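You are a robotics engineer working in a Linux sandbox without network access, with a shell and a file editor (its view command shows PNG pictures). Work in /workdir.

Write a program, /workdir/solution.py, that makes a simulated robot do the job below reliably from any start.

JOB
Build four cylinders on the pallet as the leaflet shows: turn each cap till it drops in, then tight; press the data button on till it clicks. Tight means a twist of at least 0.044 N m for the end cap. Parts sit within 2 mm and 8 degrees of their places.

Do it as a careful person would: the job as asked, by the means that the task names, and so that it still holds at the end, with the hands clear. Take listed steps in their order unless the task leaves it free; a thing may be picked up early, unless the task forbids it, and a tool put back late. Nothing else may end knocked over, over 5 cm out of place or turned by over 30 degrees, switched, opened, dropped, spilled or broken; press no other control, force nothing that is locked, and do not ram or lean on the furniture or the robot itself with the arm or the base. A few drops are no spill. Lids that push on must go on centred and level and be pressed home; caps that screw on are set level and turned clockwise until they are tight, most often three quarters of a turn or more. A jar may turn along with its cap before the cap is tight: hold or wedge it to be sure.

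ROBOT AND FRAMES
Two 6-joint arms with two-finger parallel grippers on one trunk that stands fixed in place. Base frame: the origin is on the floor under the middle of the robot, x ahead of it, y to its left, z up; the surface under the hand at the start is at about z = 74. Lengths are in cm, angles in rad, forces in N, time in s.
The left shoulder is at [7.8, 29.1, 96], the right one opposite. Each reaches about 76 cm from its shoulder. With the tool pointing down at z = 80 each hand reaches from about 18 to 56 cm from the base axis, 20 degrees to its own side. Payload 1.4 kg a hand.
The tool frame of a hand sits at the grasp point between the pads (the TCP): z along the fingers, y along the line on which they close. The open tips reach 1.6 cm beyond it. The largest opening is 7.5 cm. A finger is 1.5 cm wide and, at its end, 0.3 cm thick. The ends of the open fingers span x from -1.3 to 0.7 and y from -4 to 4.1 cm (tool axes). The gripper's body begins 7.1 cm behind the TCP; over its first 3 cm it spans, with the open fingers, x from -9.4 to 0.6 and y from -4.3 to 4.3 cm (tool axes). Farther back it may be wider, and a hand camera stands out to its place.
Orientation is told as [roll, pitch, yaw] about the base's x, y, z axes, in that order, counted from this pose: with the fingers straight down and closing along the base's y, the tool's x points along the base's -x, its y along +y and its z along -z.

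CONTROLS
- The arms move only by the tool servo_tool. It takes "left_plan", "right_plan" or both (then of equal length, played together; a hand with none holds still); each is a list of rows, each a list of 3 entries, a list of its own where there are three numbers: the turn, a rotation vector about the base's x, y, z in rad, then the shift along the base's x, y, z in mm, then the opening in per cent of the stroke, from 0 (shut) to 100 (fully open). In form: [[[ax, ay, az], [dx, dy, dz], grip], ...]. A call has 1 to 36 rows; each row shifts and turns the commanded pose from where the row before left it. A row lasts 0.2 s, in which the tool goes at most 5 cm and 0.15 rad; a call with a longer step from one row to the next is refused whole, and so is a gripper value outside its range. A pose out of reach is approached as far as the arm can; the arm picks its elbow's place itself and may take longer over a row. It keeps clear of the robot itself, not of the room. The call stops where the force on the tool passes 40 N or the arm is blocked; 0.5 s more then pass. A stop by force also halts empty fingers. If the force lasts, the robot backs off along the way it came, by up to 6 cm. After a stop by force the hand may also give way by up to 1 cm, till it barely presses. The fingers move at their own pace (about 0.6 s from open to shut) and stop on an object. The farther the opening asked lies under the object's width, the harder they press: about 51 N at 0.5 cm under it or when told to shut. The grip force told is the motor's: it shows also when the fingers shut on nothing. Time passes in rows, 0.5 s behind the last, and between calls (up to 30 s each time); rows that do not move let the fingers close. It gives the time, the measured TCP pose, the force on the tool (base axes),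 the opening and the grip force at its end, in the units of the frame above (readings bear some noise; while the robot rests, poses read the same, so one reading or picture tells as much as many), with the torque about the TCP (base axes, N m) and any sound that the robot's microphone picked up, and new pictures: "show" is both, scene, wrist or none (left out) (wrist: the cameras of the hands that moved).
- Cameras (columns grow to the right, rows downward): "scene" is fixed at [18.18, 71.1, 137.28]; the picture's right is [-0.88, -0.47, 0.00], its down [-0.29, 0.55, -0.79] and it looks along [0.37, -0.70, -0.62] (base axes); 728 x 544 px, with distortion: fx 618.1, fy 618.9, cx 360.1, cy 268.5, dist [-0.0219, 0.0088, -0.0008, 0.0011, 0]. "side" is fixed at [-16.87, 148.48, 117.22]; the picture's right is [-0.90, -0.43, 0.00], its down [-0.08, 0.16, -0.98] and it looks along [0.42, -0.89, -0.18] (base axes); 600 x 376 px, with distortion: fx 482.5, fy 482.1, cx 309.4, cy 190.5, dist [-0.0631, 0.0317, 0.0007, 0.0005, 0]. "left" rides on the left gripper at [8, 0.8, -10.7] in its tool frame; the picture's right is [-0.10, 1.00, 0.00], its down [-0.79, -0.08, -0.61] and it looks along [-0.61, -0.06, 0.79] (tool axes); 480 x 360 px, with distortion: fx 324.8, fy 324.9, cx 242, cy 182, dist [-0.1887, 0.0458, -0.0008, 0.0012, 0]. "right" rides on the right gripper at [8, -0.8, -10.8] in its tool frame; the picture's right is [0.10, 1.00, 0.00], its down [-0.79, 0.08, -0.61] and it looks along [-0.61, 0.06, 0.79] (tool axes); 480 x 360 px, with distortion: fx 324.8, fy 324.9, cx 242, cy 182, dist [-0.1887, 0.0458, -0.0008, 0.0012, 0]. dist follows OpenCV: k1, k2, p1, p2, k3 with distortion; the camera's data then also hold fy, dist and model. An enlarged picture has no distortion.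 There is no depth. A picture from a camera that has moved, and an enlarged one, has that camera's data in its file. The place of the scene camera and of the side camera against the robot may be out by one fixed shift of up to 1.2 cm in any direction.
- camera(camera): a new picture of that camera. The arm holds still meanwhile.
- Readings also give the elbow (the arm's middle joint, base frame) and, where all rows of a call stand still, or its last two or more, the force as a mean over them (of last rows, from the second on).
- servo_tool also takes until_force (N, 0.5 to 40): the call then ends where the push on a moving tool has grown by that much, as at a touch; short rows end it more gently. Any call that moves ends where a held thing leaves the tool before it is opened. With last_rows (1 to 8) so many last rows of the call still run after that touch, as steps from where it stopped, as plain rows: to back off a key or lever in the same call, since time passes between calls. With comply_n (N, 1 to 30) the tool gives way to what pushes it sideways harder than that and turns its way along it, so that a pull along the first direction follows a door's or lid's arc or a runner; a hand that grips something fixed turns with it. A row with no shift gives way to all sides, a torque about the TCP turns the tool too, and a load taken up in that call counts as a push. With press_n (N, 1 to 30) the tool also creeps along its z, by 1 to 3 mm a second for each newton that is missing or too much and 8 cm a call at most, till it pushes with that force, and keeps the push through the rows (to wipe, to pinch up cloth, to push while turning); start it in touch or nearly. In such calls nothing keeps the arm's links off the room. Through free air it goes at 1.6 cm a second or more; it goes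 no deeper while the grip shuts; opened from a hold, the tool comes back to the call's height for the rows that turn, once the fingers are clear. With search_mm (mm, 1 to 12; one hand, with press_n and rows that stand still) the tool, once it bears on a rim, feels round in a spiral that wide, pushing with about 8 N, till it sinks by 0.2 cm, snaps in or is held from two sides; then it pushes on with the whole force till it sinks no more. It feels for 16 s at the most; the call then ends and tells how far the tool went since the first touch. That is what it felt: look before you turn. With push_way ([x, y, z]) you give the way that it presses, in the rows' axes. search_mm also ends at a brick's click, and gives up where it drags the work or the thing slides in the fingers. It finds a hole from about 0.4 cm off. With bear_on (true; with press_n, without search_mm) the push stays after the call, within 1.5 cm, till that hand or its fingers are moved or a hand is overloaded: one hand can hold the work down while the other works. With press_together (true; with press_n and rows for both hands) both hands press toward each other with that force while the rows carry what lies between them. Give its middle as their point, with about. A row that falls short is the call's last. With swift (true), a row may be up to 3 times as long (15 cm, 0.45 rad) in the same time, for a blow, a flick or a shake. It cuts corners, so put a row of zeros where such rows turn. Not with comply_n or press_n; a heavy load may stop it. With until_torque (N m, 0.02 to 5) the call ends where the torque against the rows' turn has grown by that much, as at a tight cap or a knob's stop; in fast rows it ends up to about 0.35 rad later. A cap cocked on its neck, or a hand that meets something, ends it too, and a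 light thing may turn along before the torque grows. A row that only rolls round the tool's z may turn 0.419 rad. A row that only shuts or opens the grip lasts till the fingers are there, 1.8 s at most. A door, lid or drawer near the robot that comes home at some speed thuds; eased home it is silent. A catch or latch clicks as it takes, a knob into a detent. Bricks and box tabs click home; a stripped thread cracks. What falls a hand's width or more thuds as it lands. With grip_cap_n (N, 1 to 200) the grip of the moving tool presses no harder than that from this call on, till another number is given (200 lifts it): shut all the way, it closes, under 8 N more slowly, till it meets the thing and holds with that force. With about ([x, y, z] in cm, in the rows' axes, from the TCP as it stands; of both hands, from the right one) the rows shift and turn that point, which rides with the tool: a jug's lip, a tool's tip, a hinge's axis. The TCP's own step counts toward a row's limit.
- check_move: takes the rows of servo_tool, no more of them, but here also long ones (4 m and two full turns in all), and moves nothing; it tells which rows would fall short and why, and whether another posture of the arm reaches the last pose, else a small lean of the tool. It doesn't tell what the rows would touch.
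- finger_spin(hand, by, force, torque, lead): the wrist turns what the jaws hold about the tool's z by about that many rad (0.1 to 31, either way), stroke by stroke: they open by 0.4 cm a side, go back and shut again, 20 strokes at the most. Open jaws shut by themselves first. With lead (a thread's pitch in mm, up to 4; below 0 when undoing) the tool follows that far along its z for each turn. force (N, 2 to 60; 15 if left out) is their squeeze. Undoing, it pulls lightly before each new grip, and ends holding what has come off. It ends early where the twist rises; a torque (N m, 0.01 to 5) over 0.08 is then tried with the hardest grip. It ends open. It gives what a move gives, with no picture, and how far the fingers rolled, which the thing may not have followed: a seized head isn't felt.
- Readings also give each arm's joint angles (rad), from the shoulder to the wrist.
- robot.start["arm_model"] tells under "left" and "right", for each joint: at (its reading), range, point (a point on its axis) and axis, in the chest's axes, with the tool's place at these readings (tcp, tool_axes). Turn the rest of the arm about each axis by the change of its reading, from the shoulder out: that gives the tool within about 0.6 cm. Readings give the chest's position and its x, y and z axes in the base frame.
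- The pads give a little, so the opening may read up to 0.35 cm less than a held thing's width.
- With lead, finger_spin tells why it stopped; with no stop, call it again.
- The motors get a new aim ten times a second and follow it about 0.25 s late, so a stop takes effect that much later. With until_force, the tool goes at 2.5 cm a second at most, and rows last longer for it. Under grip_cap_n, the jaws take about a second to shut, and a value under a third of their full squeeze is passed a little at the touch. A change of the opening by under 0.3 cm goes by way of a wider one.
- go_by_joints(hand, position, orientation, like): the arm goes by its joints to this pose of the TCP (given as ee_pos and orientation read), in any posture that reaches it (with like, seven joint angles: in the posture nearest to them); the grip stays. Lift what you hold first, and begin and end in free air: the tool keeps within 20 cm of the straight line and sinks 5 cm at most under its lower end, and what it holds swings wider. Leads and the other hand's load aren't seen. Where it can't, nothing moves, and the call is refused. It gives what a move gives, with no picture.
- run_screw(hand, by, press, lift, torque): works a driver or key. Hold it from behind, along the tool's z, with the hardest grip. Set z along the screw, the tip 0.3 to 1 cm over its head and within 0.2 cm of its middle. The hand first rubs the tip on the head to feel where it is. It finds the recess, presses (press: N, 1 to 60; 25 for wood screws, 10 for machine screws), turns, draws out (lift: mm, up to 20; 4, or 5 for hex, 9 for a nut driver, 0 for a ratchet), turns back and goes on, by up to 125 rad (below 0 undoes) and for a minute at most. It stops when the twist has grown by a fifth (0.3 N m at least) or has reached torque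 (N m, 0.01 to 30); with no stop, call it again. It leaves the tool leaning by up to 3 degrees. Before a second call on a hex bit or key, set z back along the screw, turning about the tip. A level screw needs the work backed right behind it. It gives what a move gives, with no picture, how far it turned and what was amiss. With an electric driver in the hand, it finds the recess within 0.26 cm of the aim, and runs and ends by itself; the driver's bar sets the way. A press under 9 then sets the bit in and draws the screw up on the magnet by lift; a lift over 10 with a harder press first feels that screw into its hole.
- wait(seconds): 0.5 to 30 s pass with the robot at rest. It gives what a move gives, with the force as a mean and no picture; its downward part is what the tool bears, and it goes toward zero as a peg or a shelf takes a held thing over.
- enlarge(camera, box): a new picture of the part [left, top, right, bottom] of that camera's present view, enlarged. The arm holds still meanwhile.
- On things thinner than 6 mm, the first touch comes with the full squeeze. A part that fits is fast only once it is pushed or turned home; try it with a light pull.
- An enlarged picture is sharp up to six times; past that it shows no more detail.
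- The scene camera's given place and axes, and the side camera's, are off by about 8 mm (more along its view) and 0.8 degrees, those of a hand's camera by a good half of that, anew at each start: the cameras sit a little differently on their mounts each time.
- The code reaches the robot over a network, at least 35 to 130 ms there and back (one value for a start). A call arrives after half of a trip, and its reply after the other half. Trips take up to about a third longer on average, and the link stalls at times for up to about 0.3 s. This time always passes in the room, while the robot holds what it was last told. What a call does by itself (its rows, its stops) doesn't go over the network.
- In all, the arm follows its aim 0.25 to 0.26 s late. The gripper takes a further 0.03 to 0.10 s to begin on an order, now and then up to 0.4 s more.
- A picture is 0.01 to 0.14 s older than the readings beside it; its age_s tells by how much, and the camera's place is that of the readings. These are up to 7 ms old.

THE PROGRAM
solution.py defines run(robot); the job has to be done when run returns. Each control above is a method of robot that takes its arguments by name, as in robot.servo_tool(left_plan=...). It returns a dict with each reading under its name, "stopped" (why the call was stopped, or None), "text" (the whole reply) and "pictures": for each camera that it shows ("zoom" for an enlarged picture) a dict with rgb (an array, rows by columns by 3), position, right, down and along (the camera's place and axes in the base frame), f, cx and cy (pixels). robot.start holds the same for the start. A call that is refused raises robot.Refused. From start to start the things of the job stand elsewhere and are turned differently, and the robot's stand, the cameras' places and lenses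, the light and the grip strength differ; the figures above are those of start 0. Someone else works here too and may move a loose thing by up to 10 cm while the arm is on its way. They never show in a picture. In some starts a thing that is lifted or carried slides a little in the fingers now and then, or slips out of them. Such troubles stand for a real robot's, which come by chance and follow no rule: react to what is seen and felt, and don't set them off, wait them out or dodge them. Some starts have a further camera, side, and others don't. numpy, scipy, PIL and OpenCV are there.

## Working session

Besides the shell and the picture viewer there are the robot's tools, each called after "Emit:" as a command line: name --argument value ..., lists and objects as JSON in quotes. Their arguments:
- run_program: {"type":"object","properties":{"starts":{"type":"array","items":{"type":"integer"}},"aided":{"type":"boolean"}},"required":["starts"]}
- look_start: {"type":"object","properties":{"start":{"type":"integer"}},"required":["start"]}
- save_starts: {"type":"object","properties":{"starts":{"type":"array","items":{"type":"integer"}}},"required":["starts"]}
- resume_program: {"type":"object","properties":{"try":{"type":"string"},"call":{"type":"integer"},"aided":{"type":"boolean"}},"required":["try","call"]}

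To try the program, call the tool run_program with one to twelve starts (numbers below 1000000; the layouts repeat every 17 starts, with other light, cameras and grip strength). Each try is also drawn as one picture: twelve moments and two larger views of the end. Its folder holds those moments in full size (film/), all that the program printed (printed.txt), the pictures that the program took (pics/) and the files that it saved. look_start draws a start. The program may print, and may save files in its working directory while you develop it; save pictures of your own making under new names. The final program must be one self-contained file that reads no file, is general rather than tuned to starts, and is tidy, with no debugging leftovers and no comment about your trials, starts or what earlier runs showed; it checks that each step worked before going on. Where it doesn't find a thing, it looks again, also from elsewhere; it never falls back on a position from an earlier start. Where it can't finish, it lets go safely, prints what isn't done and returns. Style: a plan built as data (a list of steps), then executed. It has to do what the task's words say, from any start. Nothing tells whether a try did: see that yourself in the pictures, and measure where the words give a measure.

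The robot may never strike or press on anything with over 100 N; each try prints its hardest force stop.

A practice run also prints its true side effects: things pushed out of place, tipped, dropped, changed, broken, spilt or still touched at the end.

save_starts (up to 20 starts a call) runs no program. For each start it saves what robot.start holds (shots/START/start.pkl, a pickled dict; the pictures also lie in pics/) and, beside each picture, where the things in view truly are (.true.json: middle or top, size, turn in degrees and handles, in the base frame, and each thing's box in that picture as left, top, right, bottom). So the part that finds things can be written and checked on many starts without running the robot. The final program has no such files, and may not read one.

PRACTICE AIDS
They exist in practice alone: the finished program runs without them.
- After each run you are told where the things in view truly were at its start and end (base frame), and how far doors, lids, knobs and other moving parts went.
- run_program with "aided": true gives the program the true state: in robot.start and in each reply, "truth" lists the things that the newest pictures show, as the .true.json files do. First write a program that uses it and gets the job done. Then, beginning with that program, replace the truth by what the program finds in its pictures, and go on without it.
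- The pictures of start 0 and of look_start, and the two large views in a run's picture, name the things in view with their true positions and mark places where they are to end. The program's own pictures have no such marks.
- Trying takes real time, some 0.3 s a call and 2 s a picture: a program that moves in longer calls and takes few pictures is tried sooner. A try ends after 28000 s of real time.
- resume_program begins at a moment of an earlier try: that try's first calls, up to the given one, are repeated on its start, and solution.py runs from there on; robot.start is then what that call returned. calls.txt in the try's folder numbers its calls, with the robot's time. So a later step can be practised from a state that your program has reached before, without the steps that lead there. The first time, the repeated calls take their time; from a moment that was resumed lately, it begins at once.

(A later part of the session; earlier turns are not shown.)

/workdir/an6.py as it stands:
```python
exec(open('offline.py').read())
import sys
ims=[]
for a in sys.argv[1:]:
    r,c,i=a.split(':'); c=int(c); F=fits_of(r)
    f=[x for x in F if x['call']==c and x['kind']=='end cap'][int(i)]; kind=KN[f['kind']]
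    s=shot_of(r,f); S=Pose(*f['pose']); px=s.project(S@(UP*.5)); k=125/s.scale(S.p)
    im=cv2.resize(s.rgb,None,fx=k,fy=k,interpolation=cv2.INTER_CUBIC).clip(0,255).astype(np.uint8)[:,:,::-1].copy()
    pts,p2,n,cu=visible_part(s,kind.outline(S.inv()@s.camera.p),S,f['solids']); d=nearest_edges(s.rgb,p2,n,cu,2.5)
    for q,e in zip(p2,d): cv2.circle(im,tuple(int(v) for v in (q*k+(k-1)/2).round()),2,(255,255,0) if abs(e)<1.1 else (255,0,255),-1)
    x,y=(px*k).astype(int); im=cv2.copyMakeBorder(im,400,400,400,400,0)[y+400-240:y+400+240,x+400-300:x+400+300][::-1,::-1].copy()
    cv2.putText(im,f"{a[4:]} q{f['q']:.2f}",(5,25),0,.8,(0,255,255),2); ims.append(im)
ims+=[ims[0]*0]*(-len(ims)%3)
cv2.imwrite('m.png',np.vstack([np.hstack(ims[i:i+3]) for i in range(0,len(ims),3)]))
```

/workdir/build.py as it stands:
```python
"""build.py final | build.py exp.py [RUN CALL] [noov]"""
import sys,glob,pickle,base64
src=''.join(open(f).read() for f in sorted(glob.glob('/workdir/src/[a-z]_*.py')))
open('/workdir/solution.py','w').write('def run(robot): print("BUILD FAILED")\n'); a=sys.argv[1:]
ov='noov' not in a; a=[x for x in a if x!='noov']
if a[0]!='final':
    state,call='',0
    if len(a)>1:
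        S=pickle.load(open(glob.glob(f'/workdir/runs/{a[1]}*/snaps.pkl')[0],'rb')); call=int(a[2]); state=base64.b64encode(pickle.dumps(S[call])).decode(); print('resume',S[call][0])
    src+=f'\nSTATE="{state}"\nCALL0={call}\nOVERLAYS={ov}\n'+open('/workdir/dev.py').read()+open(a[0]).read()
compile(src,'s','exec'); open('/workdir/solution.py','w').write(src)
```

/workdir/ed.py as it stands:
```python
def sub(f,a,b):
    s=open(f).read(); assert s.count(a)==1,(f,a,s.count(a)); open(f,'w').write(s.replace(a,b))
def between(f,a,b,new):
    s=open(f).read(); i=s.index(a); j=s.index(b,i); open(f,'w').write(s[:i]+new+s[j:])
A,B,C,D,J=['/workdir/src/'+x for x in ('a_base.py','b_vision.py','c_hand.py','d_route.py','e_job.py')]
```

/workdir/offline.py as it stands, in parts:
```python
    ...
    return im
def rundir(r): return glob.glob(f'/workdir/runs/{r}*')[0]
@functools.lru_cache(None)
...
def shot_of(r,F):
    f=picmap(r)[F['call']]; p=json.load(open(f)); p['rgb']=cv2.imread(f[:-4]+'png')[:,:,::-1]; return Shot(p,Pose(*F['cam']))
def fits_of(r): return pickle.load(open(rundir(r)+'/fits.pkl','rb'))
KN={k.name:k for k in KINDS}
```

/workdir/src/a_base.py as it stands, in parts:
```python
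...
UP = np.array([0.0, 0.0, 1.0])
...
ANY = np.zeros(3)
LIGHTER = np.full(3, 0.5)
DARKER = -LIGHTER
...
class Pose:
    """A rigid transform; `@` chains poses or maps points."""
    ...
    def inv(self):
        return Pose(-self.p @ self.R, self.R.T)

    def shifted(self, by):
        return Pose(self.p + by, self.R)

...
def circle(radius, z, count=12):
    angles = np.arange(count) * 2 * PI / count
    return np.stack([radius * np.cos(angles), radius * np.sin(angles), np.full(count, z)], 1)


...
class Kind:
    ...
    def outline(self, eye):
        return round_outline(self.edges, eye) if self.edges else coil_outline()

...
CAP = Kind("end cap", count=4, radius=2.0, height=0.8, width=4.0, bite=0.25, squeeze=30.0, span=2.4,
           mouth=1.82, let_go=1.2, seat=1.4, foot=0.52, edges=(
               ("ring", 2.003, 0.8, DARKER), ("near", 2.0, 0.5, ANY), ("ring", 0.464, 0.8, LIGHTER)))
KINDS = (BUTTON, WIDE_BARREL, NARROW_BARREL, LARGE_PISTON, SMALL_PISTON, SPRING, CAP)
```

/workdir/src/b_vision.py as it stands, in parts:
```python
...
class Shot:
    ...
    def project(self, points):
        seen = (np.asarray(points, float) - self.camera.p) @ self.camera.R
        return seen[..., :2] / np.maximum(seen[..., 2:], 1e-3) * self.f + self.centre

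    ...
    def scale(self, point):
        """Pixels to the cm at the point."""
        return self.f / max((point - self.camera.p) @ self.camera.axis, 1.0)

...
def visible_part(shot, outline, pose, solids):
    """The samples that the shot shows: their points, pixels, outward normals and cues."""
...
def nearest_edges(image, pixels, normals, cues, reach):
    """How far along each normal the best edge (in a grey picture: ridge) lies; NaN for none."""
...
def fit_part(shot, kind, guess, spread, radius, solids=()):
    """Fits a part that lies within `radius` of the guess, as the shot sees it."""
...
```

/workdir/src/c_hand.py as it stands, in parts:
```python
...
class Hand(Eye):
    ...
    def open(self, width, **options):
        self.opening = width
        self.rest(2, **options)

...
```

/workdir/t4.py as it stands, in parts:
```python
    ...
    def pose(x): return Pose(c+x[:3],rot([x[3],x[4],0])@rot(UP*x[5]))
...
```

```bash
cd /workdir; python3 an6.py 033_start13:787:0 033_start1:775:0 033_start1:784:0 033_start5:1070:0 033_start7:1196:0 033_start5:640:0 2>&1 | tail -3; grep -n "end cap" runs/033_start5*/log.txt | sed -n 1,60p | cut -c1-170
```

```text
35:[22 19s]   fit 21 end cap [46.06,-4.85,73.36] moved [-0.24,-0.19,-0.64] tilt [1.4,-0.2] q 0.42 98
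36:[22 19s]   fit 21 end cap [46.17,-4.69,73.38] moved [0.11,0.16,0.02] tilt [-0.6,-2.1] q 0.39 99
37:[22 19s]   fit 21 end cap [48.73,-8.77,73.72] moved [-0.37,-0.12,-0.28] tilt [0.3,-0.1] q 0.32 31
51:[37 19s]   fit 37 end cap [42.61,-26.91,74.25] moved [-0.09,0.34,0.25] tilt [-0.2,0.4] q 0.99 102
52:[38 19s]   fit 38 end cap [46.06,-35.59,74.18] moved [-0.04,0.46,0.18] tilt [-0.3,0.6] q 1.0 102
53:[39 19s]   fit 39 end cap [49.03,-21.06,73.92] moved [0.23,-0.01,-0.08] tilt [-0.2,0.1] q 0.29 86
54:[39 19s]   fit 32 end cap [37.76,-17.4,73.83] moved [0.26,0.15,-0.17] tilt [0.0,-0.6] q 0.27 102
62:[50 31s]   fit 50 end cap [51.88,-16.42,74.29] moved [-0.22,0.04,0.29] tilt [-0.2,-0.1] q 1.0 102
63:[50 31s]   fit 49 end cap [66.75,-4.4,74.29] moved [-0.05,0.35,0.29] tilt [0.3,-0.5] q 0.6 102
64:[50 31s]   fit 49 end cap [66.77,-4.39,74.27] moved [0.02,0.01,-0.02] tilt [0.2,-0.4] q 0.62 102
68:[58 31s]   fit 58 end cap [35.85,33.61,74.07] moved [-0.25,0.26,0.07] tilt [1.8,1.6] q 0.37 102
69:[58 31s]   fit 58 end cap [35.68,33.46,74.19] moved [-0.16,-0.15,0.12] tilt [2.9,2.1] q 0.44 102
91:[71 39s]   fit 70 end cap [36.68,0.58,73.93] moved [-0.22,0.04,-0.07] tilt [1.1,0.7] q 0.29 102
92:[71 39s]   fit 70 end cap [41.56,12.0,73.96] moved [0.16,0.25,-0.04] tilt [-0.7,2.2] q 0.44 102
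93:[71 39s]   fit 70 end cap [41.76,12.65,73.55] moved [0.2,0.65,-0.41] tilt [-3.1,3.5] q 0.51 102
94:[71 39s]   fit 70 end cap [50.05,-16.95,73.98] moved [0.35,0.2,-0.02] tilt [-0.6,-0.8] q 0.38 102
95:[71 39s]   fit 70 end cap [50.17,-16.79,73.82] moved [0.12,0.16,-0.16] tilt [-0.7,-1.2] q 0.36 102
96:[73 39s]   fit 73 end cap [27.24,-28.15,73.73] moved [0.24,0.3,-0.27] tilt [-0.9,-0.7] q 0.91 102
1353:[609 569s] STEP 15 end cap at pocket 1
1355:[612 574s]   fit 612 end cap [44.13,-36.29,73.91] moved [0.23,0.12,-0.09] tilt [0.2,0.9] q 1.0 99
1358:[614 576s]   fit 614 end cap [44.1,-36.17,73.99] moved [-0.06,-0.01,-0.01] tilt [-0.3,0.1] q 0.99 100
1364:[618 580s]   fit 618 end cap [43.3,-36.22,75.98] moved [-0.05,-0.06,0.04] tilt [0.4,0.2] q 0.79 90
1375:[622 586s]   fit 622 end cap [41.91,-3.15,82.42] moved [0.01,0.0,-0.01] tilt [-1.8,1.8] q 0.88 90
1382:[625 590s]   fit 625 end cap [41.95,-2.49,80.59] moved [-0.0,0.01,-0.01] tilt [-0.2,-0.3] q 0.94 90
1385:[625 590s] hover end cap [-0.25,0.37,0.47] [-0.16,-0.31] [0.0,0.0,0.0]
1390:[628 592s]   fit 628 end cap [42.3,-2.99,80.47] moved [-0.0,0.01,-0.0] tilt [0.2,0.0] q 0.93 90
1393:[628 592s] hover end cap [0.03,-0.03,0.42] [0.18,0.02] [0.0,0.0,0.0]
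1398:[631 594s]   fit 631 end cap [42.39,-2.9,80.07] moved [-0.0,-0.01,0.01] tilt [0.1,-0.0] q 0.97 90
1401:[631 594s] peck end cap [0.12,-0.06,-0.02] [0.05,-0.04] barrel z78.8 y-171 t0 cap z80.4 y-177 t0
1406:[634 595s]   fit 634 end cap [42.06,-3.14,80.44] moved [0.0,-0.0,0.0] tilt [1.0,0.6] q 0.96 90
1413:[637 599s]   fit 637 end cap [42.47,-2.7,81.38] moved [-0.01,-0.01,0.01] tilt [-1.3,-0.2] q 0.76 90
1416:[637 599s] hover end cap [0.21,0.52,1.28] [-1.27,-0.21] [0.0,0.0,0.0]
1421:[640 602s]   fit 640 end cap [42.26,-3.11,80.52] moved [0.0,-0.0,0.0] tilt [-0.4,-0.2] q 0.8 90
1424:[640 602s] hover end cap [0.03,-0.07,0.41] [-0.43,-0.25] [0.0,0.0,0.0]
1429:[643 603s]   fit 643 end cap [42.54,-3.1,80.09] moved [0.01,0.01,-0.01] tilt [-0.7,-1.0] q 0.84 90
1432:[643 603s] peck end cap [0.21,0.05,-0.09] [-0.74,-0.96] barrel z78.8 y-171 t1 cap z80.4 y153 t1
1437:[646 605s]   fit 646 end cap [42.06,-3.43,80.38] moved [-0.0,0.0,0.0] tilt [0.6,0.4] q 0.91 90
1444:[649 609s]   fit 649 end cap [42.44,-2.88,81.57] moved [-0.07,-0.04,0.11] tilt [-2.4,-1.4] q 0.73 91
1447:[649 609s] hover end cap [0.27,0.5,1.49] [-2.45,-1.44] [0.0,0.0,0.0]
1452:[652 611s]   fit 652 end cap [42.23,-3.36,80.68] moved [-0.03,-0.02,0.04] tilt [-1.2,-0.1] q 0.58 91
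1453:[652 611s]   fit 652 end cap [42.23,-3.36,80.68] moved [-0.03,-0.02,0.04] tilt [-1.2,-0.0] q 0.58 91
1454:[652 611s]   fit 652 end cap [42.69,-3.15,79.98] moved [0.49,0.21,-0.72] tilt [4.4,2.5] q 0.58 91
1455:[652 611s]   fit 652 end cap [42.39,-3.26,80.59] moved [0.06,0.04,-0.0] tilt [-9.1,-2.6] q 0.35 91
1456:[652 611s]   fit 652 end cap [42.23,-3.13,79.75] moved [0.09,0.25,-1.03] tilt [14.9,7.5] q 0.34 98
1457:[652 611s]   fit 652 end cap [42.53,-3.18,80.8] moved [0.12,0.1,0.24] tilt [-17.2,-7.6] q 0.27 90
1458:[652 611s]   fit 652 end cap [41.65,-3.29,80.04] moved [-0.45,0.11,-0.82] tilt [20.6,8.4] q 0.31 98
1459:[652 611s]   fit 652 end cap [42.69,-3.11,80.78] moved [0.21,0.13,0.25] tilt [-25.0,-9.8] q 0.4 89
1462:[652 611s] hover end cap [0.04,0.01,0.66] [-1.23,-0.06] [0.0,0.0,0.0]
1467:[655 613s]   fit 655 end cap [42.23,-3.35,80.25] moved [-0.0,-0.02,0.0] tilt [-1.4,0.1] q 0.6 91
1468:[655 613s]   fit 655 end cap [42.23,-3.35,80.25] moved [-0.0,-0.02,0.0] tilt [-1.4,0.1] q 0.6 91
1471:[655 613s] peck end cap [0.07,0.01,0.18] [-1.38,0.15] barrel z78.8 y-170 t1 cap z80.4 y124 t1
1476:[658 615s]   fit 658 end cap [41.87,-3.6,80.54] moved [-0.01,0.05,-0.01] tilt [0.1,-0.2] q 0.58 91
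1477:[658 615s]   fit 658 end cap [41.87,-3.6,80.54] moved [-0.01,0.05,-0.01] tilt [0.1,-0.2] q 0.58 91
1478:[658 615s]   fit 658 end cap [42.27,-3.41,79.9] moved [0.45,0.27,-0.72] tilt [5.2,1.8] q 0.53 92
1479:[658 615s]   fit 658 end cap [42.2,-3.44,80.38] moved [0.26,0.19,-0.1] tilt [-8.8,-5.9] q 0.33 89
1480:[658 615s]   fit 658 end cap [41.31,-3.63,79.81] moved [-0.46,0.07,-0.89] tilt [15.2,8.4] q 0.35 100
1481:[658 615s]   fit 658 end cap [42.12,-3.53,80.67] moved [0.1,0.07,0.23] tilt [-17.3,-7.0] q 0.28 90
1482:[658 615s]   fit 658 end cap [41.45,-3.9,79.94] moved [-0.29,-0.19,-0.83] tilt [20.5,8.3] q 0.31 98
1483:[658 615s]   fit 658 end cap [42.14,-3.54,80.83] moved [0.05,0.03,0.43] tilt [-25.2,-7.7] q 0.27 89
1490:[661 619s]   fit 661 end cap [42.53,-3.01,81.49] moved [0.01,-0.0,-0.01] tilt [-1.8,-1.8] q 0.63 91
```

View /workdir/m.png

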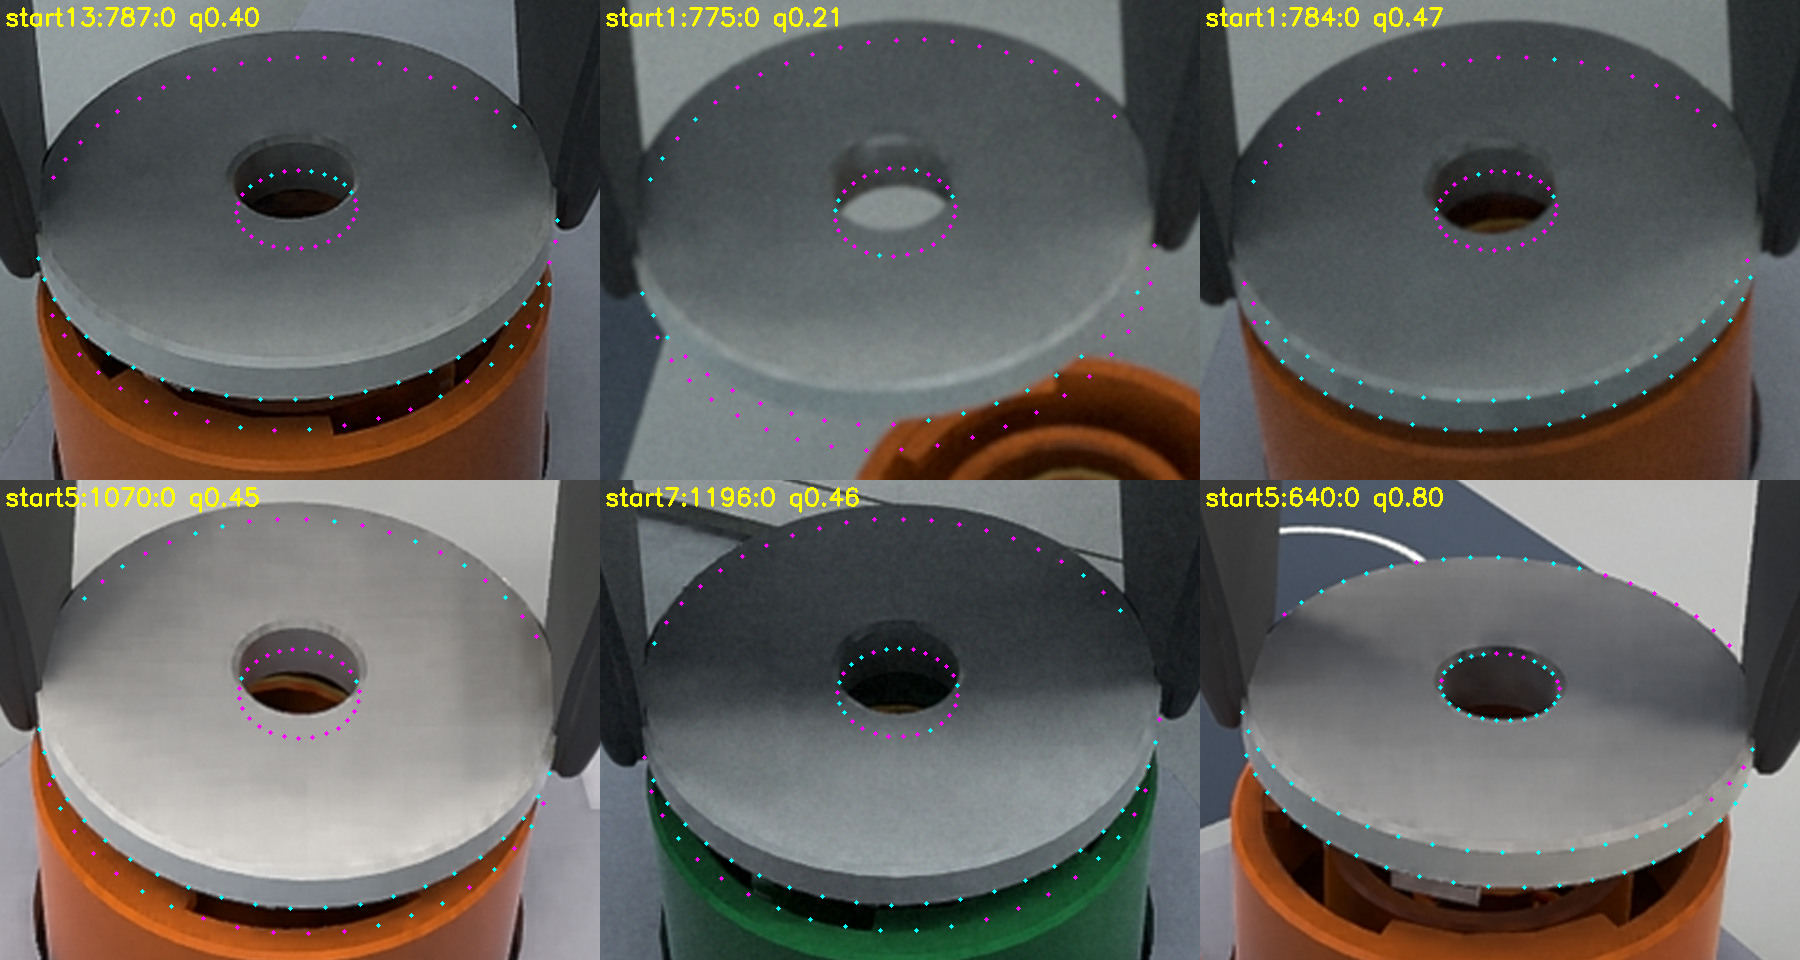

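```bash
cd /workdir; cat > t11.py <<'EOF'
exec(open('offline.py').read())
import sys
from multiprocessing import Pool
VAR={'old':CAP.edges,
 'any':(("far",2.0,0.78,ANY),("near",2.0,0.77,ANY),("near",2.0,0.5,ANY),("ring",0.464,0.8,ANY)),
 'any2':(("far",2.0,0.77,ANY),("near",2.0,0.76,ANY),("near",2.0,0.5,ANY),("near",0.49,0.8,ANY),("far",0.464,0.76,ANY)),
 'any3':(("far",1.99,0.78,ANY),("near",2.0,0.5,ANY),("near",0.48,0.8,ANY)),
}
def one(a):
    r,f=a; s=shot_of(r,f); out={}
    g=Pose(*f['guess']); rng=np.random.default_rng(f['call'])
    ds=[np.zeros(3)]+[s.camera.R[:,:2]@rng.uniform(-.25,.25,2) for _ in range(3)]
    for k,e in VAR.items():
        CAP.edges=e
        ms=[fit_part(s,CAP,g.shifted(d),[.3]*3+[.06,.06,1],.7,f['solids']) for d in ds]
        out[k]=[(s.camera.inv()@m.pose.p,m.quality,m.pose.p,m.pose.R) for m in ms]
    return r,f['call'],out
if __name__=='__main__':
    J=[]
    for r in ('033_start1/','033_start5','033_start7','033_start13'):
        seen=set(); L=[]
        for f in fits_of(r):
            if f['kind']=='end cap' and f['call']>600 and f['call'] not in seen and f['guess'][0][2]>75.2: seen.add(f['call']); L.append((r,f))
        J+=L[::4]
    print(len(J))
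    R=Pool().map(one,J); pickle.dump(R,open('t11.pkl','wb'))
    for k in VAR:
        q=np.array([[m[1] for m in o[k]] for _,_,o in R]); sp=np.array([np.ptp([m[0][:2]/m[0][2]*14 for m in o[k]],axis=0).max() for _,_,o in R])
        print(k,'q pct',np.percentile(q,[2,10,25,50,90]).round(2),'spread>0.05:',(sp>.05).mean().round(2),'>0.15',(sp>.15).mean().round(2))
EOF
nproc; ls -d runs/033*; time python3 t11.py
```

```text
2
runs/033_start1
runs/033_start10
runs/033_start13
runs/033_start2
runs/033_start5
runs/033_start7Traceback (most recent call last):
  File "/workdir/t11.py", line 22, in <module>
    for f in fits_of(r):
             ~~~~~~~^^^
  File "<string>", line 23, in fits_of
NotADirectoryError: [Errno 20] Not a directory: '/workdir/runs/033_start1/log.txt/fits.pkl'

real	0m0.816s
user	0m0.850s
sys	0m0.082s
```

```bash
cd /workdir; python3 - <<'EOF'
exec(open('ed.py').read())
sub('offline.py',"def rundir(r): return glob.glob(f'/workdir/runs/{r}*')[0]","def rundir(r): return sorted(glob.glob(f'/workdir/runs/{r}*'),key=len)[0]")
sub('t11.py',"'033_start1/'","'033_start1'")
sub('build.py',"glob.glob(f'/workdir/runs/{a[1]}*/snaps.pkl')[0]","sorted(glob.glob(f'/workdir/runs/{a[1]}*/snaps.pkl'),key=len)[0]")
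EOF
time python3 t11.py
```

```text
79
old q pct [0.4  0.58 0.67 0.76 0.97] spread>0.05: 0.04 >0.15 0.01
any q pct [0.61 0.72 0.76 0.81 0.91] spread>0.05: 0.03 >0.15 0.01
any2 q pct [0.6  0.71 0.75 0.78 0.86] spread>0.05: 0.0 >0.15 0.0
any3 q pct [0.73 0.8  0.92 0.96 1.  ] spread>0.05: 0.0 >0.15 0.0
real	0m32.494s
user	0m57.787s
sys	0m5.853s
```

```bash
cd /workdir; cat > an7.py <<'EOF'
exec(open('offline.py').read())
import sys
ims=[]
for a in sys.argv[1:]:
    r,c,i=a.split(':'); c=int(c); F=fits_of(r)
    f=[x for x in F if x['call']==c and x['kind']=='end cap'][int(i)]; kind=KN[f['kind']]
    s=shot_of(r,f); m=fit_part(s,kind,Pose(*f['guess']),[.5]*3+[.06,.06,1],.8,f['solids']); S=m.pose; px=s.project(S@(UP*.5)); k=125/s.scale(S.p)
    im=cv2.resize(s.rgb,None,fx=k,fy=k,interpolation=cv2.INTER_CUBIC).clip(0,255).astype(np.uint8)[:,:,::-1].copy()
    pts,p2,n,cu=visible_part(s,kind.outline(S.inv()@s.camera.p),S,f['solids']); d=nearest_edges(s.rgb,p2,n,cu,2.5)
    for q,e in zip(p2,d): cv2.circle(im,tuple(int(v) for v in (q*k+(k-1)/2).round()),2,(255,255,0) if abs(e)<1.1 else (255,0,255),-1)
    x,y=(px*k).astype(int); im=cv2.copyMakeBorder(im,400,400,400,400,0)[y+400-240:y+400+240,x+400-300:x+400+300][::-1,::-1].copy()
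    cv2.putText(im,f"{a[4:]} q{m.quality:.2f} z{S.p[2]:.2f} t{np.degrees(S.tilt):.1f}",(5,25),0,.8,(0,255,255),2); ims.append(im)
ims+=[ims[0]*0]*(-len(ims)%3)
cv2.imwrite('m.png',np.vstack([np.hstack(ims[i:i+3]) for i in range(0,len(ims),3)]))
EOF
python3 - <<'EOF'
exec(open('ed.py').read())
sub(A,'''("ring", 2.003, 0.8, DARKER), ("near", 2.0, 0.5, ANY), ("ring", 0.464, 0.8, LIGHTER)))''','''("far", 2.0, 0.77, ANY), ("near", 2.0, 0.5, ANY), ("near", 0.464, 0.77, ANY)))''')
EOF
python3 an7.py 033_start13:787:0 033_start1:775:0 033_start1:784:0 033_start5:1070:0 033_start7:1196:0 033_start5:640:0
```

```text
(no output)
```

View /workdir/m.png

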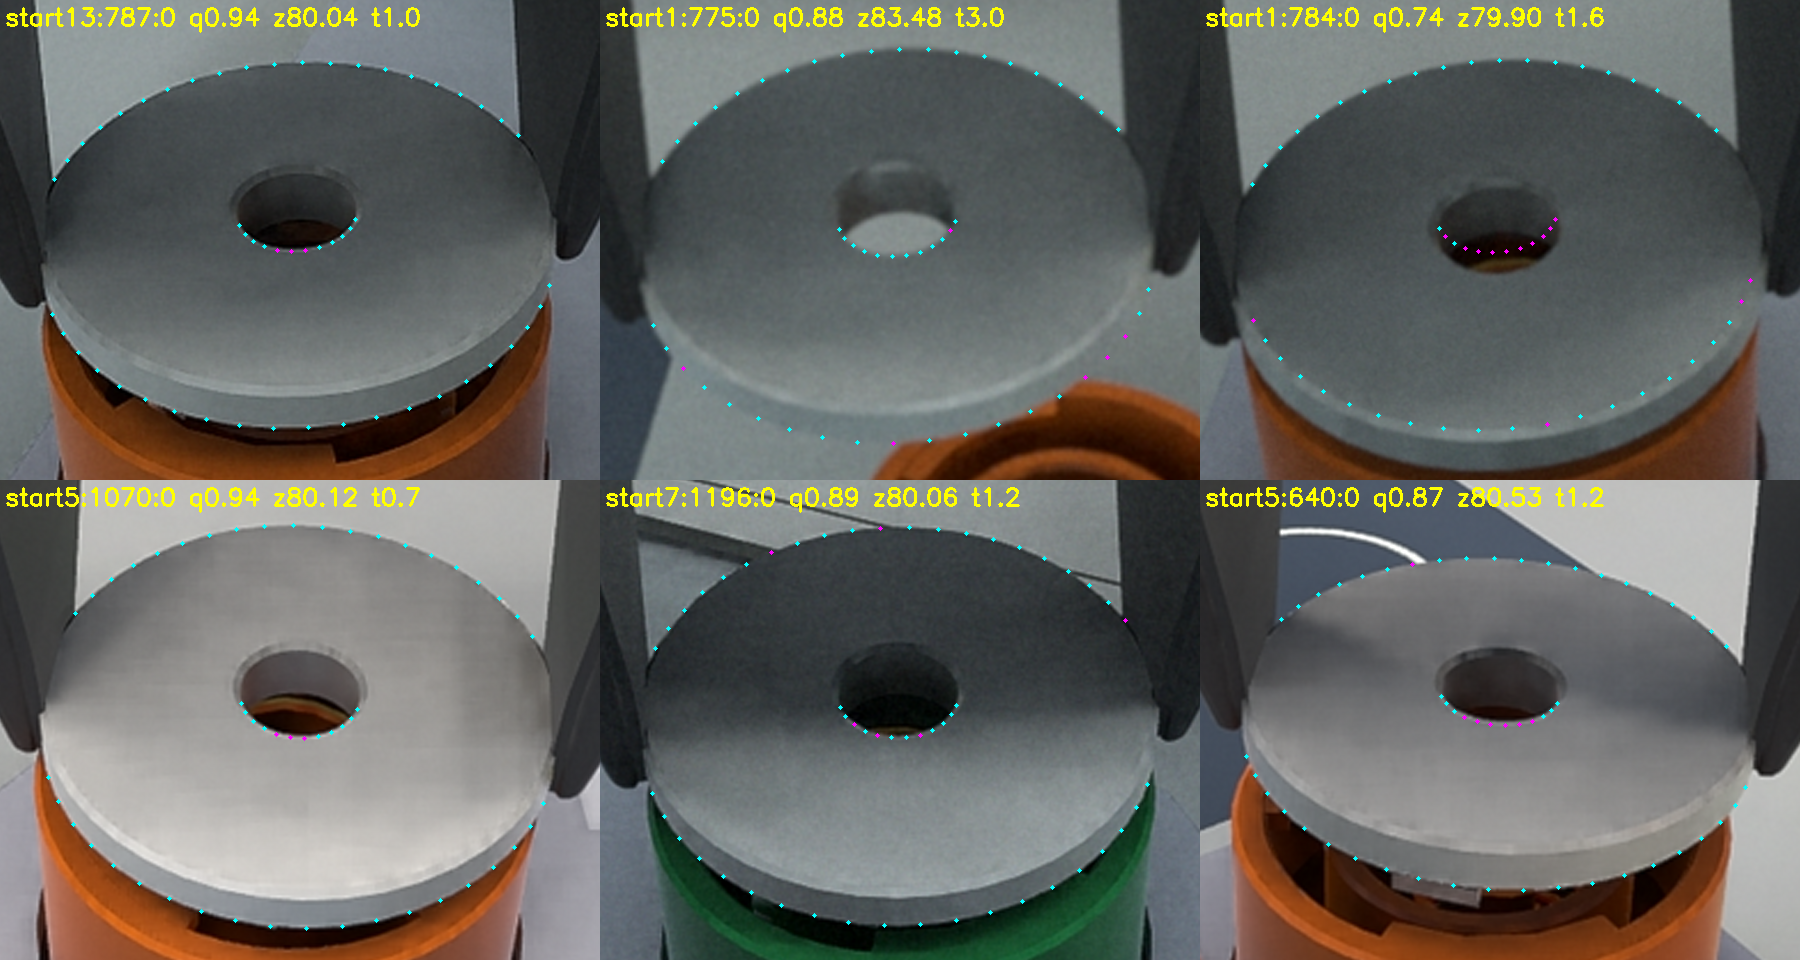

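```bash
cd /workdir; ls runs/033_start7 | grep -v '^o[0-9]' | head -20; cat runs/033_start7/printed.txt | tail -20; sed -n '/STEP 16/,/STEP 17/p' runs/033_start7/log.txt | grep -v "level\|fit " | cut -c1-260
```

```text
calls.txt
film
film.png
fits.pkl
log.txt
pics
printed.txt
snaps.pkl
solution.py
large piston at pocket 2: the large piston would not go in
end cap at pocket 1: the left arm was stopped: stopped in row 16 (left hand): the arm was blocked (arm near the robot's body); the commanded pose is now the measured one
end cap at pocket 1: the end cap would not go in
end cap at pocket 3: the end cap does not sit home
end cap at pocket 3: the end cap does not sit home
end cap at pocket 3: the end cap does not sit home
[1251 1226s] GAVE UP 17 end cap at pocket 3 the end cap does not sit home
[1251 1226s] real 1691.77 cpu 186.64
[1136 1087s] STEP 16 end cap at pocket 1
[1137 1089s]     l 4 d [0.13,-0.04,1.18] w [0.03,-0.06,0.53] -> [48.56,18.71,84.87] F [-8.7,2.0,-1.9] T [0.04,-0.07,-0.07] g 2.47 0.0  stops so far: 1
[1140 1089s] inspect end cap [-0.09,0.01,0.24] [-0.3,-0.02] 0.98 99 barrel z78.7 y55 t0
[1141 1092s]     l 10 d [0.2,0.37,-2.25] w [0.03,-0.01,-0.27] -> [48.92,19.13,83.25] F [2.4,0.1,-0.4] T [0.0,0.07,0.03] g 2.47 0.0  stops so far: 1
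[1143 1092s] inspect end cap [-0.1,0.05,0.21] [-0.32,0.16] 0.94 99 barrel z78.7 y55 t0
[1144 1094s]     l 7 d [-1.27,0.01,-3.38] w [0.01,0.07,-0.0] -> [48.7,18.93,81.92] F [-7.4,2.1,7.7] T [-0.15,-0.1,0.0] g 2.47 0.0  stops so far: 1
[1144 1094s] pressed 7.0 [-0.04,0.01,0.07] [-7.4, 2.1, 7.7] stops so far: 1
[1145 1098s]     l 15 d [-0.26,-0.22,-0.09] w [-0.07,0.02,-1.0] -> [49.26,18.22,81.97] F [5.3,-2.0,8.8] T [-0.01,0.07,0.08] g 2.47 0.0  stops so far: 1
[1145 1098s] turned 57.08 [0.57,-0.51,0.12] [5.3, -2.0, 8.8] [-0.01, 0.07, 0.08] barrel z78.7 y54 t0 None
[1146 1100s]     l 8 d [1.41,-0.28,4.6] w [-0.01,-0.06,-0.0] -> [48.63,18.58,83.5] F [-1.6,-0.3,-1.5] T [-0.01,0.02,0.06] g 2.47 0.0  stops so far: 1
[1148 1100s] inspect end cap [-0.1,0.11,0.13] [-0.57,0.25] 0.97 98 barrel z78.7 y53 t0
[1149 1107s]     l 23 d [0.23,0.28,-0.83] w [-0.05,0.02,1.0] -> [49.0,18.86,83.51] F [2.4,-0.7,1.1] T [0.01,0.04,0.0] g 2.47 0.0  stops so far: 1
[1151 1107s] inspect end cap [-0.12,0.03,0.16] [-0.08,0.03] 0.94 98 barrel z78.7 y53 t0
[1152 1110s]     l 10 d [-1.91,0.5,-4.53] w [0.07,0.07,0.0] -> [48.69,19.02,81.87] F [-4.7,1.2,11.7] T [-0.05,-0.05,0.03] g 2.48 0.1  stops so far: 1
[1152 1110s] pressed 10.0 [-0.04,0.06,0.06] [-4.7, 1.2, 11.7] stops so far: 1
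[1153 1114s]     l 15 d [-0.31,-0.29,-0.09] w [-0.09,0.03,-1.0] -> [49.41,18.38,81.85] F [-5.9,0.5,10.9] T [-0.11,-0.04,0.11] g 2.47 0.1  stops so far: 1
[1153 1114s] turned 56.57 [0.73,-0.39,0.04] [-5.9, 0.5, 10.9] [-0.11, -0.04, 0.11] barrel z78.7 y50 t1 None
[1154 1116s]     l 9 d [2.18,-0.46,5.49] w [-0.02,-0.1,-0.0] -> [48.76,18.61,83.55] F [-1.1,0.9,-0.6] T [-0.02,-0.03,0.04] g 2.47 0.0  stops so far: 1
[1156 1116s] inspect end cap [-0.12,0.11,0.14] [-0.6,0.04] 0.99 99 barrel z78.7 y49 t0
[1157 1123s]     l 23 d [0.08,0.22,-0.94] w [-0.05,0.03,1.0] -> [49.04,18.74,83.57] F [-0.9,1.2,2.0] T [0.0,0.09,-0.03] g 2.47 0.2  stops so far: 1
[1159 1123s] inspect end cap [-0.06,0.05,0.13] [-0.16,-2.31] 0.95 99 barrel z78.7 y49 t0
[1160 1126s]     l 12 d [-2.74,0.96,-5.74] w [0.05,0.12,0.01] -> [48.81,19.19,81.81] F [2.7,0.4,14.2] T [0.05,0.04,0.07] g 2.48 0.0  stops so far: 1
[1160 1126s] pressed 14.0 [0.08,0.19,0.03] [2.7, 0.4, 14.2] stops so far: 1
[1161 1128s]     l 15 d [-0.22,-0.55,-0.03] w [-0.13,0.04,-1.0] -> [48.71,18.86,82.13] F [-0.4,-0.6,-0.3] T [0.01,0.01,-0.01] g 2.47 0.1 {'until_torque': 0.06} stops so far: 1 | stopped in row 4 (left hand): the torque grew by the amount asked; the commanded p
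[1161 1128s] turned 12.02 [0.03,0.05,0.35] [-0.4, -0.6, -0.3] [0.01, 0.01, -0.01] barrel z78.7 y45 t0 stopped in row 4 (left hand): the torque grew by the amount asked; the commanded pose is now the measured one
[1162 1130s]     l 5 d [-0.0,0.0,2.5] w [0.0,0.0,-0.0] -> [48.57,18.87,83.91] F [7.4,-1.7,-1.1] T [-0.01,0.02,-0.04] g 2.47 0.0  stops so far: 1
[1164 1130s] inspect end cap [-0.0,0.01,0.08] [-0.64,0.26] 0.99 98 barrel z78.7 y45 t0
[1164 1130s] SNAP 17
[1164 1130s] STEP 17 end cap at pocket 3
```

```bash
cd /workdir; ls runs; ls runs/021*| grep -v '^o[0-9]'; grep -v "level\|fit " runs/021*/log.txt | cut -c1-250 | tail -50
```

```text
002_start0
003_start9
004_start1
004_start15
004_start8
004_start9
005_start8
006_start9
007_start9
008_start6
009_start1
010_start1
011_start1
012_start1
013_start1
014_start1
015_start1
016_start1
017_start1
018_start1
019_start1
020_start1
021_start1
022_start1
023_start1
024_start1
025_start1
026_start1
027_start1
028_start1
029_start1
030_start1
030_start3
031_start1
031_start3
031_start5
031_start7
032_start1
033_start1
033_start10
033_start13
033_start2
033_start5
033_start7
calls.txt
film
film.png
fits.pkl
log.txt
pics
printed.txt
snaps.pkl
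solution.py
[172 168s]     r 5 d [-0.27,-0.05,-2.15] w [-0.01,0.01,0.0] -> [42.39,8.15,82.22] F [-7.0,-7.0,0.5] T [0.05,0.0,0.05] g 2.85 0.1  
[173 170s]     r 3 d [0.0,0.0,0.0] w [0.0,0.0,0.0] -> [42.39,8.19,82.2] F [1.0,0.9,4.2] T [-0.03,0.07,0.02] g 2.85 0.0 {'press_n': 4, 'push_way': [0, 0, -1]} 
[175 170s] press4 [1.2, 0.8, 3.3] [-0.03, 0.07, 0.02] [-0.01,0.07,2.07] tip [-0.01,0.1,0.92] barrel z78.7 y-22 t0 cap z80.0 y130 t0 
[176 171s]     r 3 d [0.0,0.0,0.0] w [0.0,0.0,-0.3] -> [42.37,8.1,82.19] F [1.8,2.0,4.9] T [-0.01,0.11,0.06] g 2.85 0.0 {'about': [0.03528225472344104, 0.13156003059485322, -2.5245996639459065], 'press_n': 4, 'push_way': [0, 0, -1]} 
[178 171s] turn [1.8, 2.0, 4.9] [-0.01, 0.11, 0.06] [0.03,0.11,1.97] tip [0.02,0.1,0.91] barrel z78.7 y-21 t0 cap z80.0 y114 t0 
[179 172s]     r 3 d [0.0,0.0,0.0] w [0.0,0.0,-0.3] -> [42.25,8.07,82.17] F [4.9,2.2,5.6] T [-0.08,0.18,0.07] g 2.85 0.1 {'about': [0.06777525646589311, 0.13885944146452545, -2.519526916538922], 'press_n': 4, 'push_way': [0, 0, -1]} 
[181 172s] turn [4.9, 2.2, 5.6] [-0.08, 0.18, 0.07] [0.0,0.05,2.04] tip [0.05,0.09,0.91] barrel z78.7 y-22 t0 cap z80.0 y96 t0 
[182 174s]     r 3 d [0.0,0.0,0.0] w [0.0,0.0,-0.3] -> [42.22,8.04,82.09] F [-2.3,-3.4,4.6] T [0.02,0.03,0.1] g 2.85 0.9 {'about': [0.11186322776814706, 0.11187776035604458, -2.5142516887551807], 'press_n': 4, 'push_way': [0, 0, -1]} 
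[184 174s] turn [-2.3, -3.4, 4.6] [0.02, 0.03, 0.1] [0.03,0.05,2.0] tip [0.11,0.09,0.92] barrel z78.7 y-22 t0 cap z80.0 y81 t0 
[185 175s]     r 3 d [0.0,0.0,0.0] w [0.0,0.0,-0.3] -> [42.37,8.15,82.12] F [5.4,5.1,6.2] T [-0.08,0.16,0.14] g 2.85 0.7 {'about': [0.10238796991436061, 0.07344208539904784, -2.5234270002915054], 'press_n': 4, 'push_way': [0, 0, -1]} 
[187 175s] turn [5.4, 5.1, 6.2] [-0.08, 0.16, 0.14] [0.07,0.03,1.96] tip [0.38,0.16,0.92] barrel z78.7 y-23 t0 cap z80.0 y73 t0 
[188 178s]     r 8 d [0.0,0.0,0.0] w [0.0,0.0,0.0] -> [42.35,8.14,82.1] F [-1.2,-2.3,4.2] T [0.0,0.04,0.08] g 2.85 0.5 {'press_n': 1, 'push_way': [0, 0, -1]} 
[190 178s] eased [-0.4, -2.7, 4.3] [0.0, 0.04, 0.08] [0.08,0.03,1.96] tip [0.38,0.16,0.93] barrel z78.7 y-23 t0 cap z80.0 y73 t0 
[191 179s]     r 4 d [0.0,0.0,3.2] w [0.0,0.0,0.0] -> [42.28,8.07,83.63] F [-4.3,-5.7,-1.4] T [0.06,-0.08,0.03] g 2.85 0.0  
[193 179s] up [-4.3, -5.7, -1.4] [0.06, -0.08, 0.03] [0.08,0.04,1.94] tip [0.31,0.09,2.42] barrel z78.7 y-23 t0 cap z80.0 y73 t0 
[194 182s]     r 10 d [-0.07,-0.09,-0.37] w [-0.01,0.0,1.19] -> [41.97,8.33,83.47] F [-2.6,-2.9,-0.3] T [-0.03,-0.06,-0.05] g 2.85 0.0  
[196 182s] over [-2.6, -2.9, -0.3] [-0.03, -0.06, -0.05] [0.02,0.13,1.9] tip [-0.62,0.33,2.23] barrel z78.7 y-23 t0 cap z80.0 y73 t0 
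[197 184s]     r 4 d [0.66,-0.2,-1.38] w [0.01,0.01,0.01] -> [42.35,7.93,82.15] F [-2.1,-0.4,1.3] T [-0.08,0.01,0.0] g 2.85 0.0  
[198 185s]     r 3 d [0.0,0.0,0.0] w [0.0,0.0,0.0] -> [42.38,7.91,82.1] F [0.4,1.0,5.8] T [-0.11,0.01,0.01] g 2.85 0.1 {'press_n': 10, 'push_way': [0, 0, -1]} 
[200 185s] press10 [1.1, 2.0, 5.7] [-0.11, 0.01, 0.01] [0.01,0.12,1.93] tip [-0.28,-0.03,0.9] barrel z78.7 y-23 t0 cap z80.0 y73 t0 
[201 186s]     r 3 d [0.0,0.0,0.0] w [0.0,0.0,-0.3] -> [42.46,8.16,82.03] F [-7.4,-7.8,5.4] T [0.05,0.0,0.1] g 2.85 0.0 {'about': [0.2797949004144016, 0.2633495235352381, -2.5128971376580296], 'press_n': 10, 'push_way': [0, 0, -1]} 
[203 186s] turn [-7.4, -7.8, 5.4] [0.05, 0.0, 0.1] [0.06,0.11,1.94] tip [-0.05,0.33,0.92] barrel z78.7 y-25 t1 cap z80.0 y71 t1 
[204 187s]     r 3 d [0.0,0.0,0.0] w [0.0,0.0,-0.3] -> [42.63,8.44,82.01] F [-2.4,-2.3,5.4] T [-0.06,0.14,0.05] g 2.85 0.1 {'about': [0.11908939776085248, -0.057259484884884415, -2.5200692058336926], 'press_n': 10, 'push_way': [0, 0, -1]} 
[206 187s] turn [-2.4, -2.3, 5.4] [-0.06, 0.14, 0.05] [0.02,0.03,2.01] tip [0.27,0.63,0.93] barrel z78.7 y-27 t1 cap z80.0 y69 t1 
[207 189s]     r 3 d [0.0,0.0,0.0] w [0.0,0.0,-0.3] -> [42.89,8.57,82.04] F [-2.8,-2.6,7.2] T [0.01,0.06,0.09] g 2.85 0.5 {'about': [-0.12295627654807362, -0.37545476725174964, -2.524799535323922], 'press_n': 10, 'push_way': [0, 0, -1]} 
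[209 189s] turn [-2.8, -2.6, 7.2] [0.01, 0.06, 0.09] [0.04,0.02,2.0] tip [0.67,0.81,0.94] barrel z78.7 y-30 t1 cap z80.0 y66 t1 
[210 190s]     r 3 d [0.0,0.0,0.0] w [0.0,0.0,-0.3] -> [43.44,8.61,81.99] F [-7.2,-8.9,8.9] T [-0.07,0.0,0.05] g 2.85 0.3 {'about': [-0.43232717796352205, -0.5794501035640938, -2.5324995140399977], 'press_n': 10, 'push_way': [0, 0, -1]} 
[212 190s] turn [-7.2, -8.9, 8.9] [-0.07, 0.0, 0.05] [0.04,-0.01,1.94] tip [1.21,0.98,0.92] barrel z78.8 y-29 t3 cap z80.1 y67 t3 
[213 192s]     r 8 d [0.0,0.0,0.0] w [0.0,0.0,0.0] -> [43.47,8.57,82.08] F [-4.8,-4.7,5.5] T [-0.06,0.0,-0.01] g 2.85 0.1 {'press_n': 1, 'push_way': [0, 0, -1]} 
[215 192s] eased [-4.2, -4.6, 5.5] [-0.06, 0.0, -0.01] [0.04,-0.01,1.96] tip [1.22,0.99,0.95] barrel z78.8 y-28 t1 cap z80.0 y68 t2 
[216 194s]     r 4 d [0.0,0.0,3.2] w [0.0,0.0,0.0] -> [43.02,8.09,83.35] F [-4.7,-4.6,0.2] T [0.02,-0.02,0.04] g 2.85 0.0  
[218 194s] up [-4.7, -4.6, 0.2] [0.02, -0.02, 0.04] [0.04,0.01,2.0] tip [0.79,0.53,2.12] barrel z78.7 y-28 t0 cap z80.0 y68 t0 
[219 197s]     r 10 d [-0.52,-0.51,-0.06] w [-0.03,0.01,1.19] -> [42.41,7.47,82.51] F [-4.4,-4.1,-0.7] T [0.01,-0.08,-0.03] g 2.85 0.0  
[221 197s] over [-4.4, -4.1, -0.7] [0.01, -0.08, -0.03] [-0.03,0.03,2.0] tip [-0.08,-0.36,1.28] barrel z78.7 y-21 t0 cap z80.0 y76 t0 
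[222 198s]     r 3 d [0.11,0.46,-0.43] w [0.04,0.01,0.01] -> [42.44,7.73,82.14] F [-3.7,-2.9,1.3] T [-0.01,-0.1,-0.04] g 2.85 0.2  
[223 199s]     r 3 d [0.0,0.0,0.0] w [0.0,0.0,0.0] -> [42.46,7.83,82.1] F [1.7,2.0,6.6] T [-0.11,0.09,0.0] g 2.85 0.1 {'press_n': 20, 'push_way': [0, 0, -1]} 
[225 199s] press20 [3.6, 3.4, 6.9] [-0.11, 0.09, 0.0] [-0.03,-0.0,2.05] tip [-0.13,-0.07,0.91] barrel z78.7 y-21 t0 cap z80.0 y76 t0 
[226 201s]     r 3 d [0.0,0.0,0.0] w [0.0,0.0,-0.3] -> [42.58,8.16,82.03] F [3.8,1.9,11.6] T [-0.1,0.13,0.11] g 2.83 0.0 {'about': [0.15171142645952784, 0.3264804760205493, -2.5124641155232723], 'press_n': 20, 'push_way': [0, 0, -1]} 
[228 201s] turn [3.8, 1.9, 11.6] [-0.1, 0.13, 0.11] [0.04,0.11,1.93] tip [0.07,0.26,0.91] barrel z78.7 y-23 t0 cap z80.0 y73 t1 
[229 202s]     r 3 d [0.0,0.0,0.0] w [0.0,0.0,-0.3] -> [42.72,8.46,81.9] F [-5.3,-6.9,13.7] T [-0.07,0.12,0.11] g 2.85 0.0 {'about': [0.02109169508045028, 0.039439771452626005, -2.5096646141504237], 'press_n': 20, 'push_way': [0, 0, -1]} 
[231 202s] turn [-5.3, -6.9, 13.7] [-0.07, 0.12, 0.11] [0.02,0.03,1.99] tip [0.42,0.6,0.91] barrel z78.7 y-24 t1 cap z80.0 y72 t1 
[232 204s]     r 3 d [0.0,0.0,0.0] w [0.0,0.0,-0.3] -> [43.16,8.4,81.84] F [-8.4,-9.1,16.4] T [-0.02,0.0,0.03] g 2.85 0.1 {'about': [-0.2405346333563898, -0.3122371476792569, -2.502733682670481], 'press_n': 20, 'push_way': [0, 0, -1]} 
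[234 204s] turn [-8.4, -9.1, 16.4] [-0.02, 0.0, 0.03] [0.06,0.05,1.83] tip [0.81,0.83,0.92] barrel z78.7 y-26 t2 cap z80.0 y71 t2 
[235 205s]     r 3 d [0.0,0.0,0.0] w [0.0,0.0,-0.3] -> [44.83,8.69,78.99] F [2.2,-0.2,5.3] T [-0.14,0.19,0.08] g 2.86 1.6 {'about': [-0.4939191281067892, -0.5826344396683147, -2.4979172443767936], 'press_n': 20, 'push_way': [0, 0, -1]} 
[237 205s] turn [2.2, -0.2, 5.3] [-0.14, 0.19, 0.08] [0.14,0.1,2.33] tip [3.15,0.89,-2.37] barrel z79.2 y-22 t15 cap z80.4 y74 t15 
[238 207s]     r 8 d [0.0,0.0,0.0] w [0.0,0.0,0.0] -> [44.95,8.73,78.77] F [2.2,0.6,4.4] T [-0.17,0.1,0.0] g 2.86 0.8 {'press_n': 1, 'push_way': [0, 0, -1]} 
[240 207s] eased [2.8, -0.1, 4.1] [-0.17, 0.1, 0.0] [0.03,-0.02,2.34] tip [3.61,1.09,-2.65] barrel z79.2 y-22 t15 cap z80.4 y74 t15 
[241 209s]     r 4 d [0.0,0.0,3.2] w [0.0,0.0,0.0] -> [43.89,8.26,79.36] F [1.3,1.0,-0.5] T [0.07,-0.11,-0.02] g 2.77 0.9  
[243 209s] up [1.3, 1.0, -0.5] [0.07, -0.11, -0.02] [-0.09,-0.16,2.01] tip [3.05,0.95,-2.27] barrel z79.4 y-22 t13 cap z80.6 y74 t13 
[243 209s] SNAP turned
```

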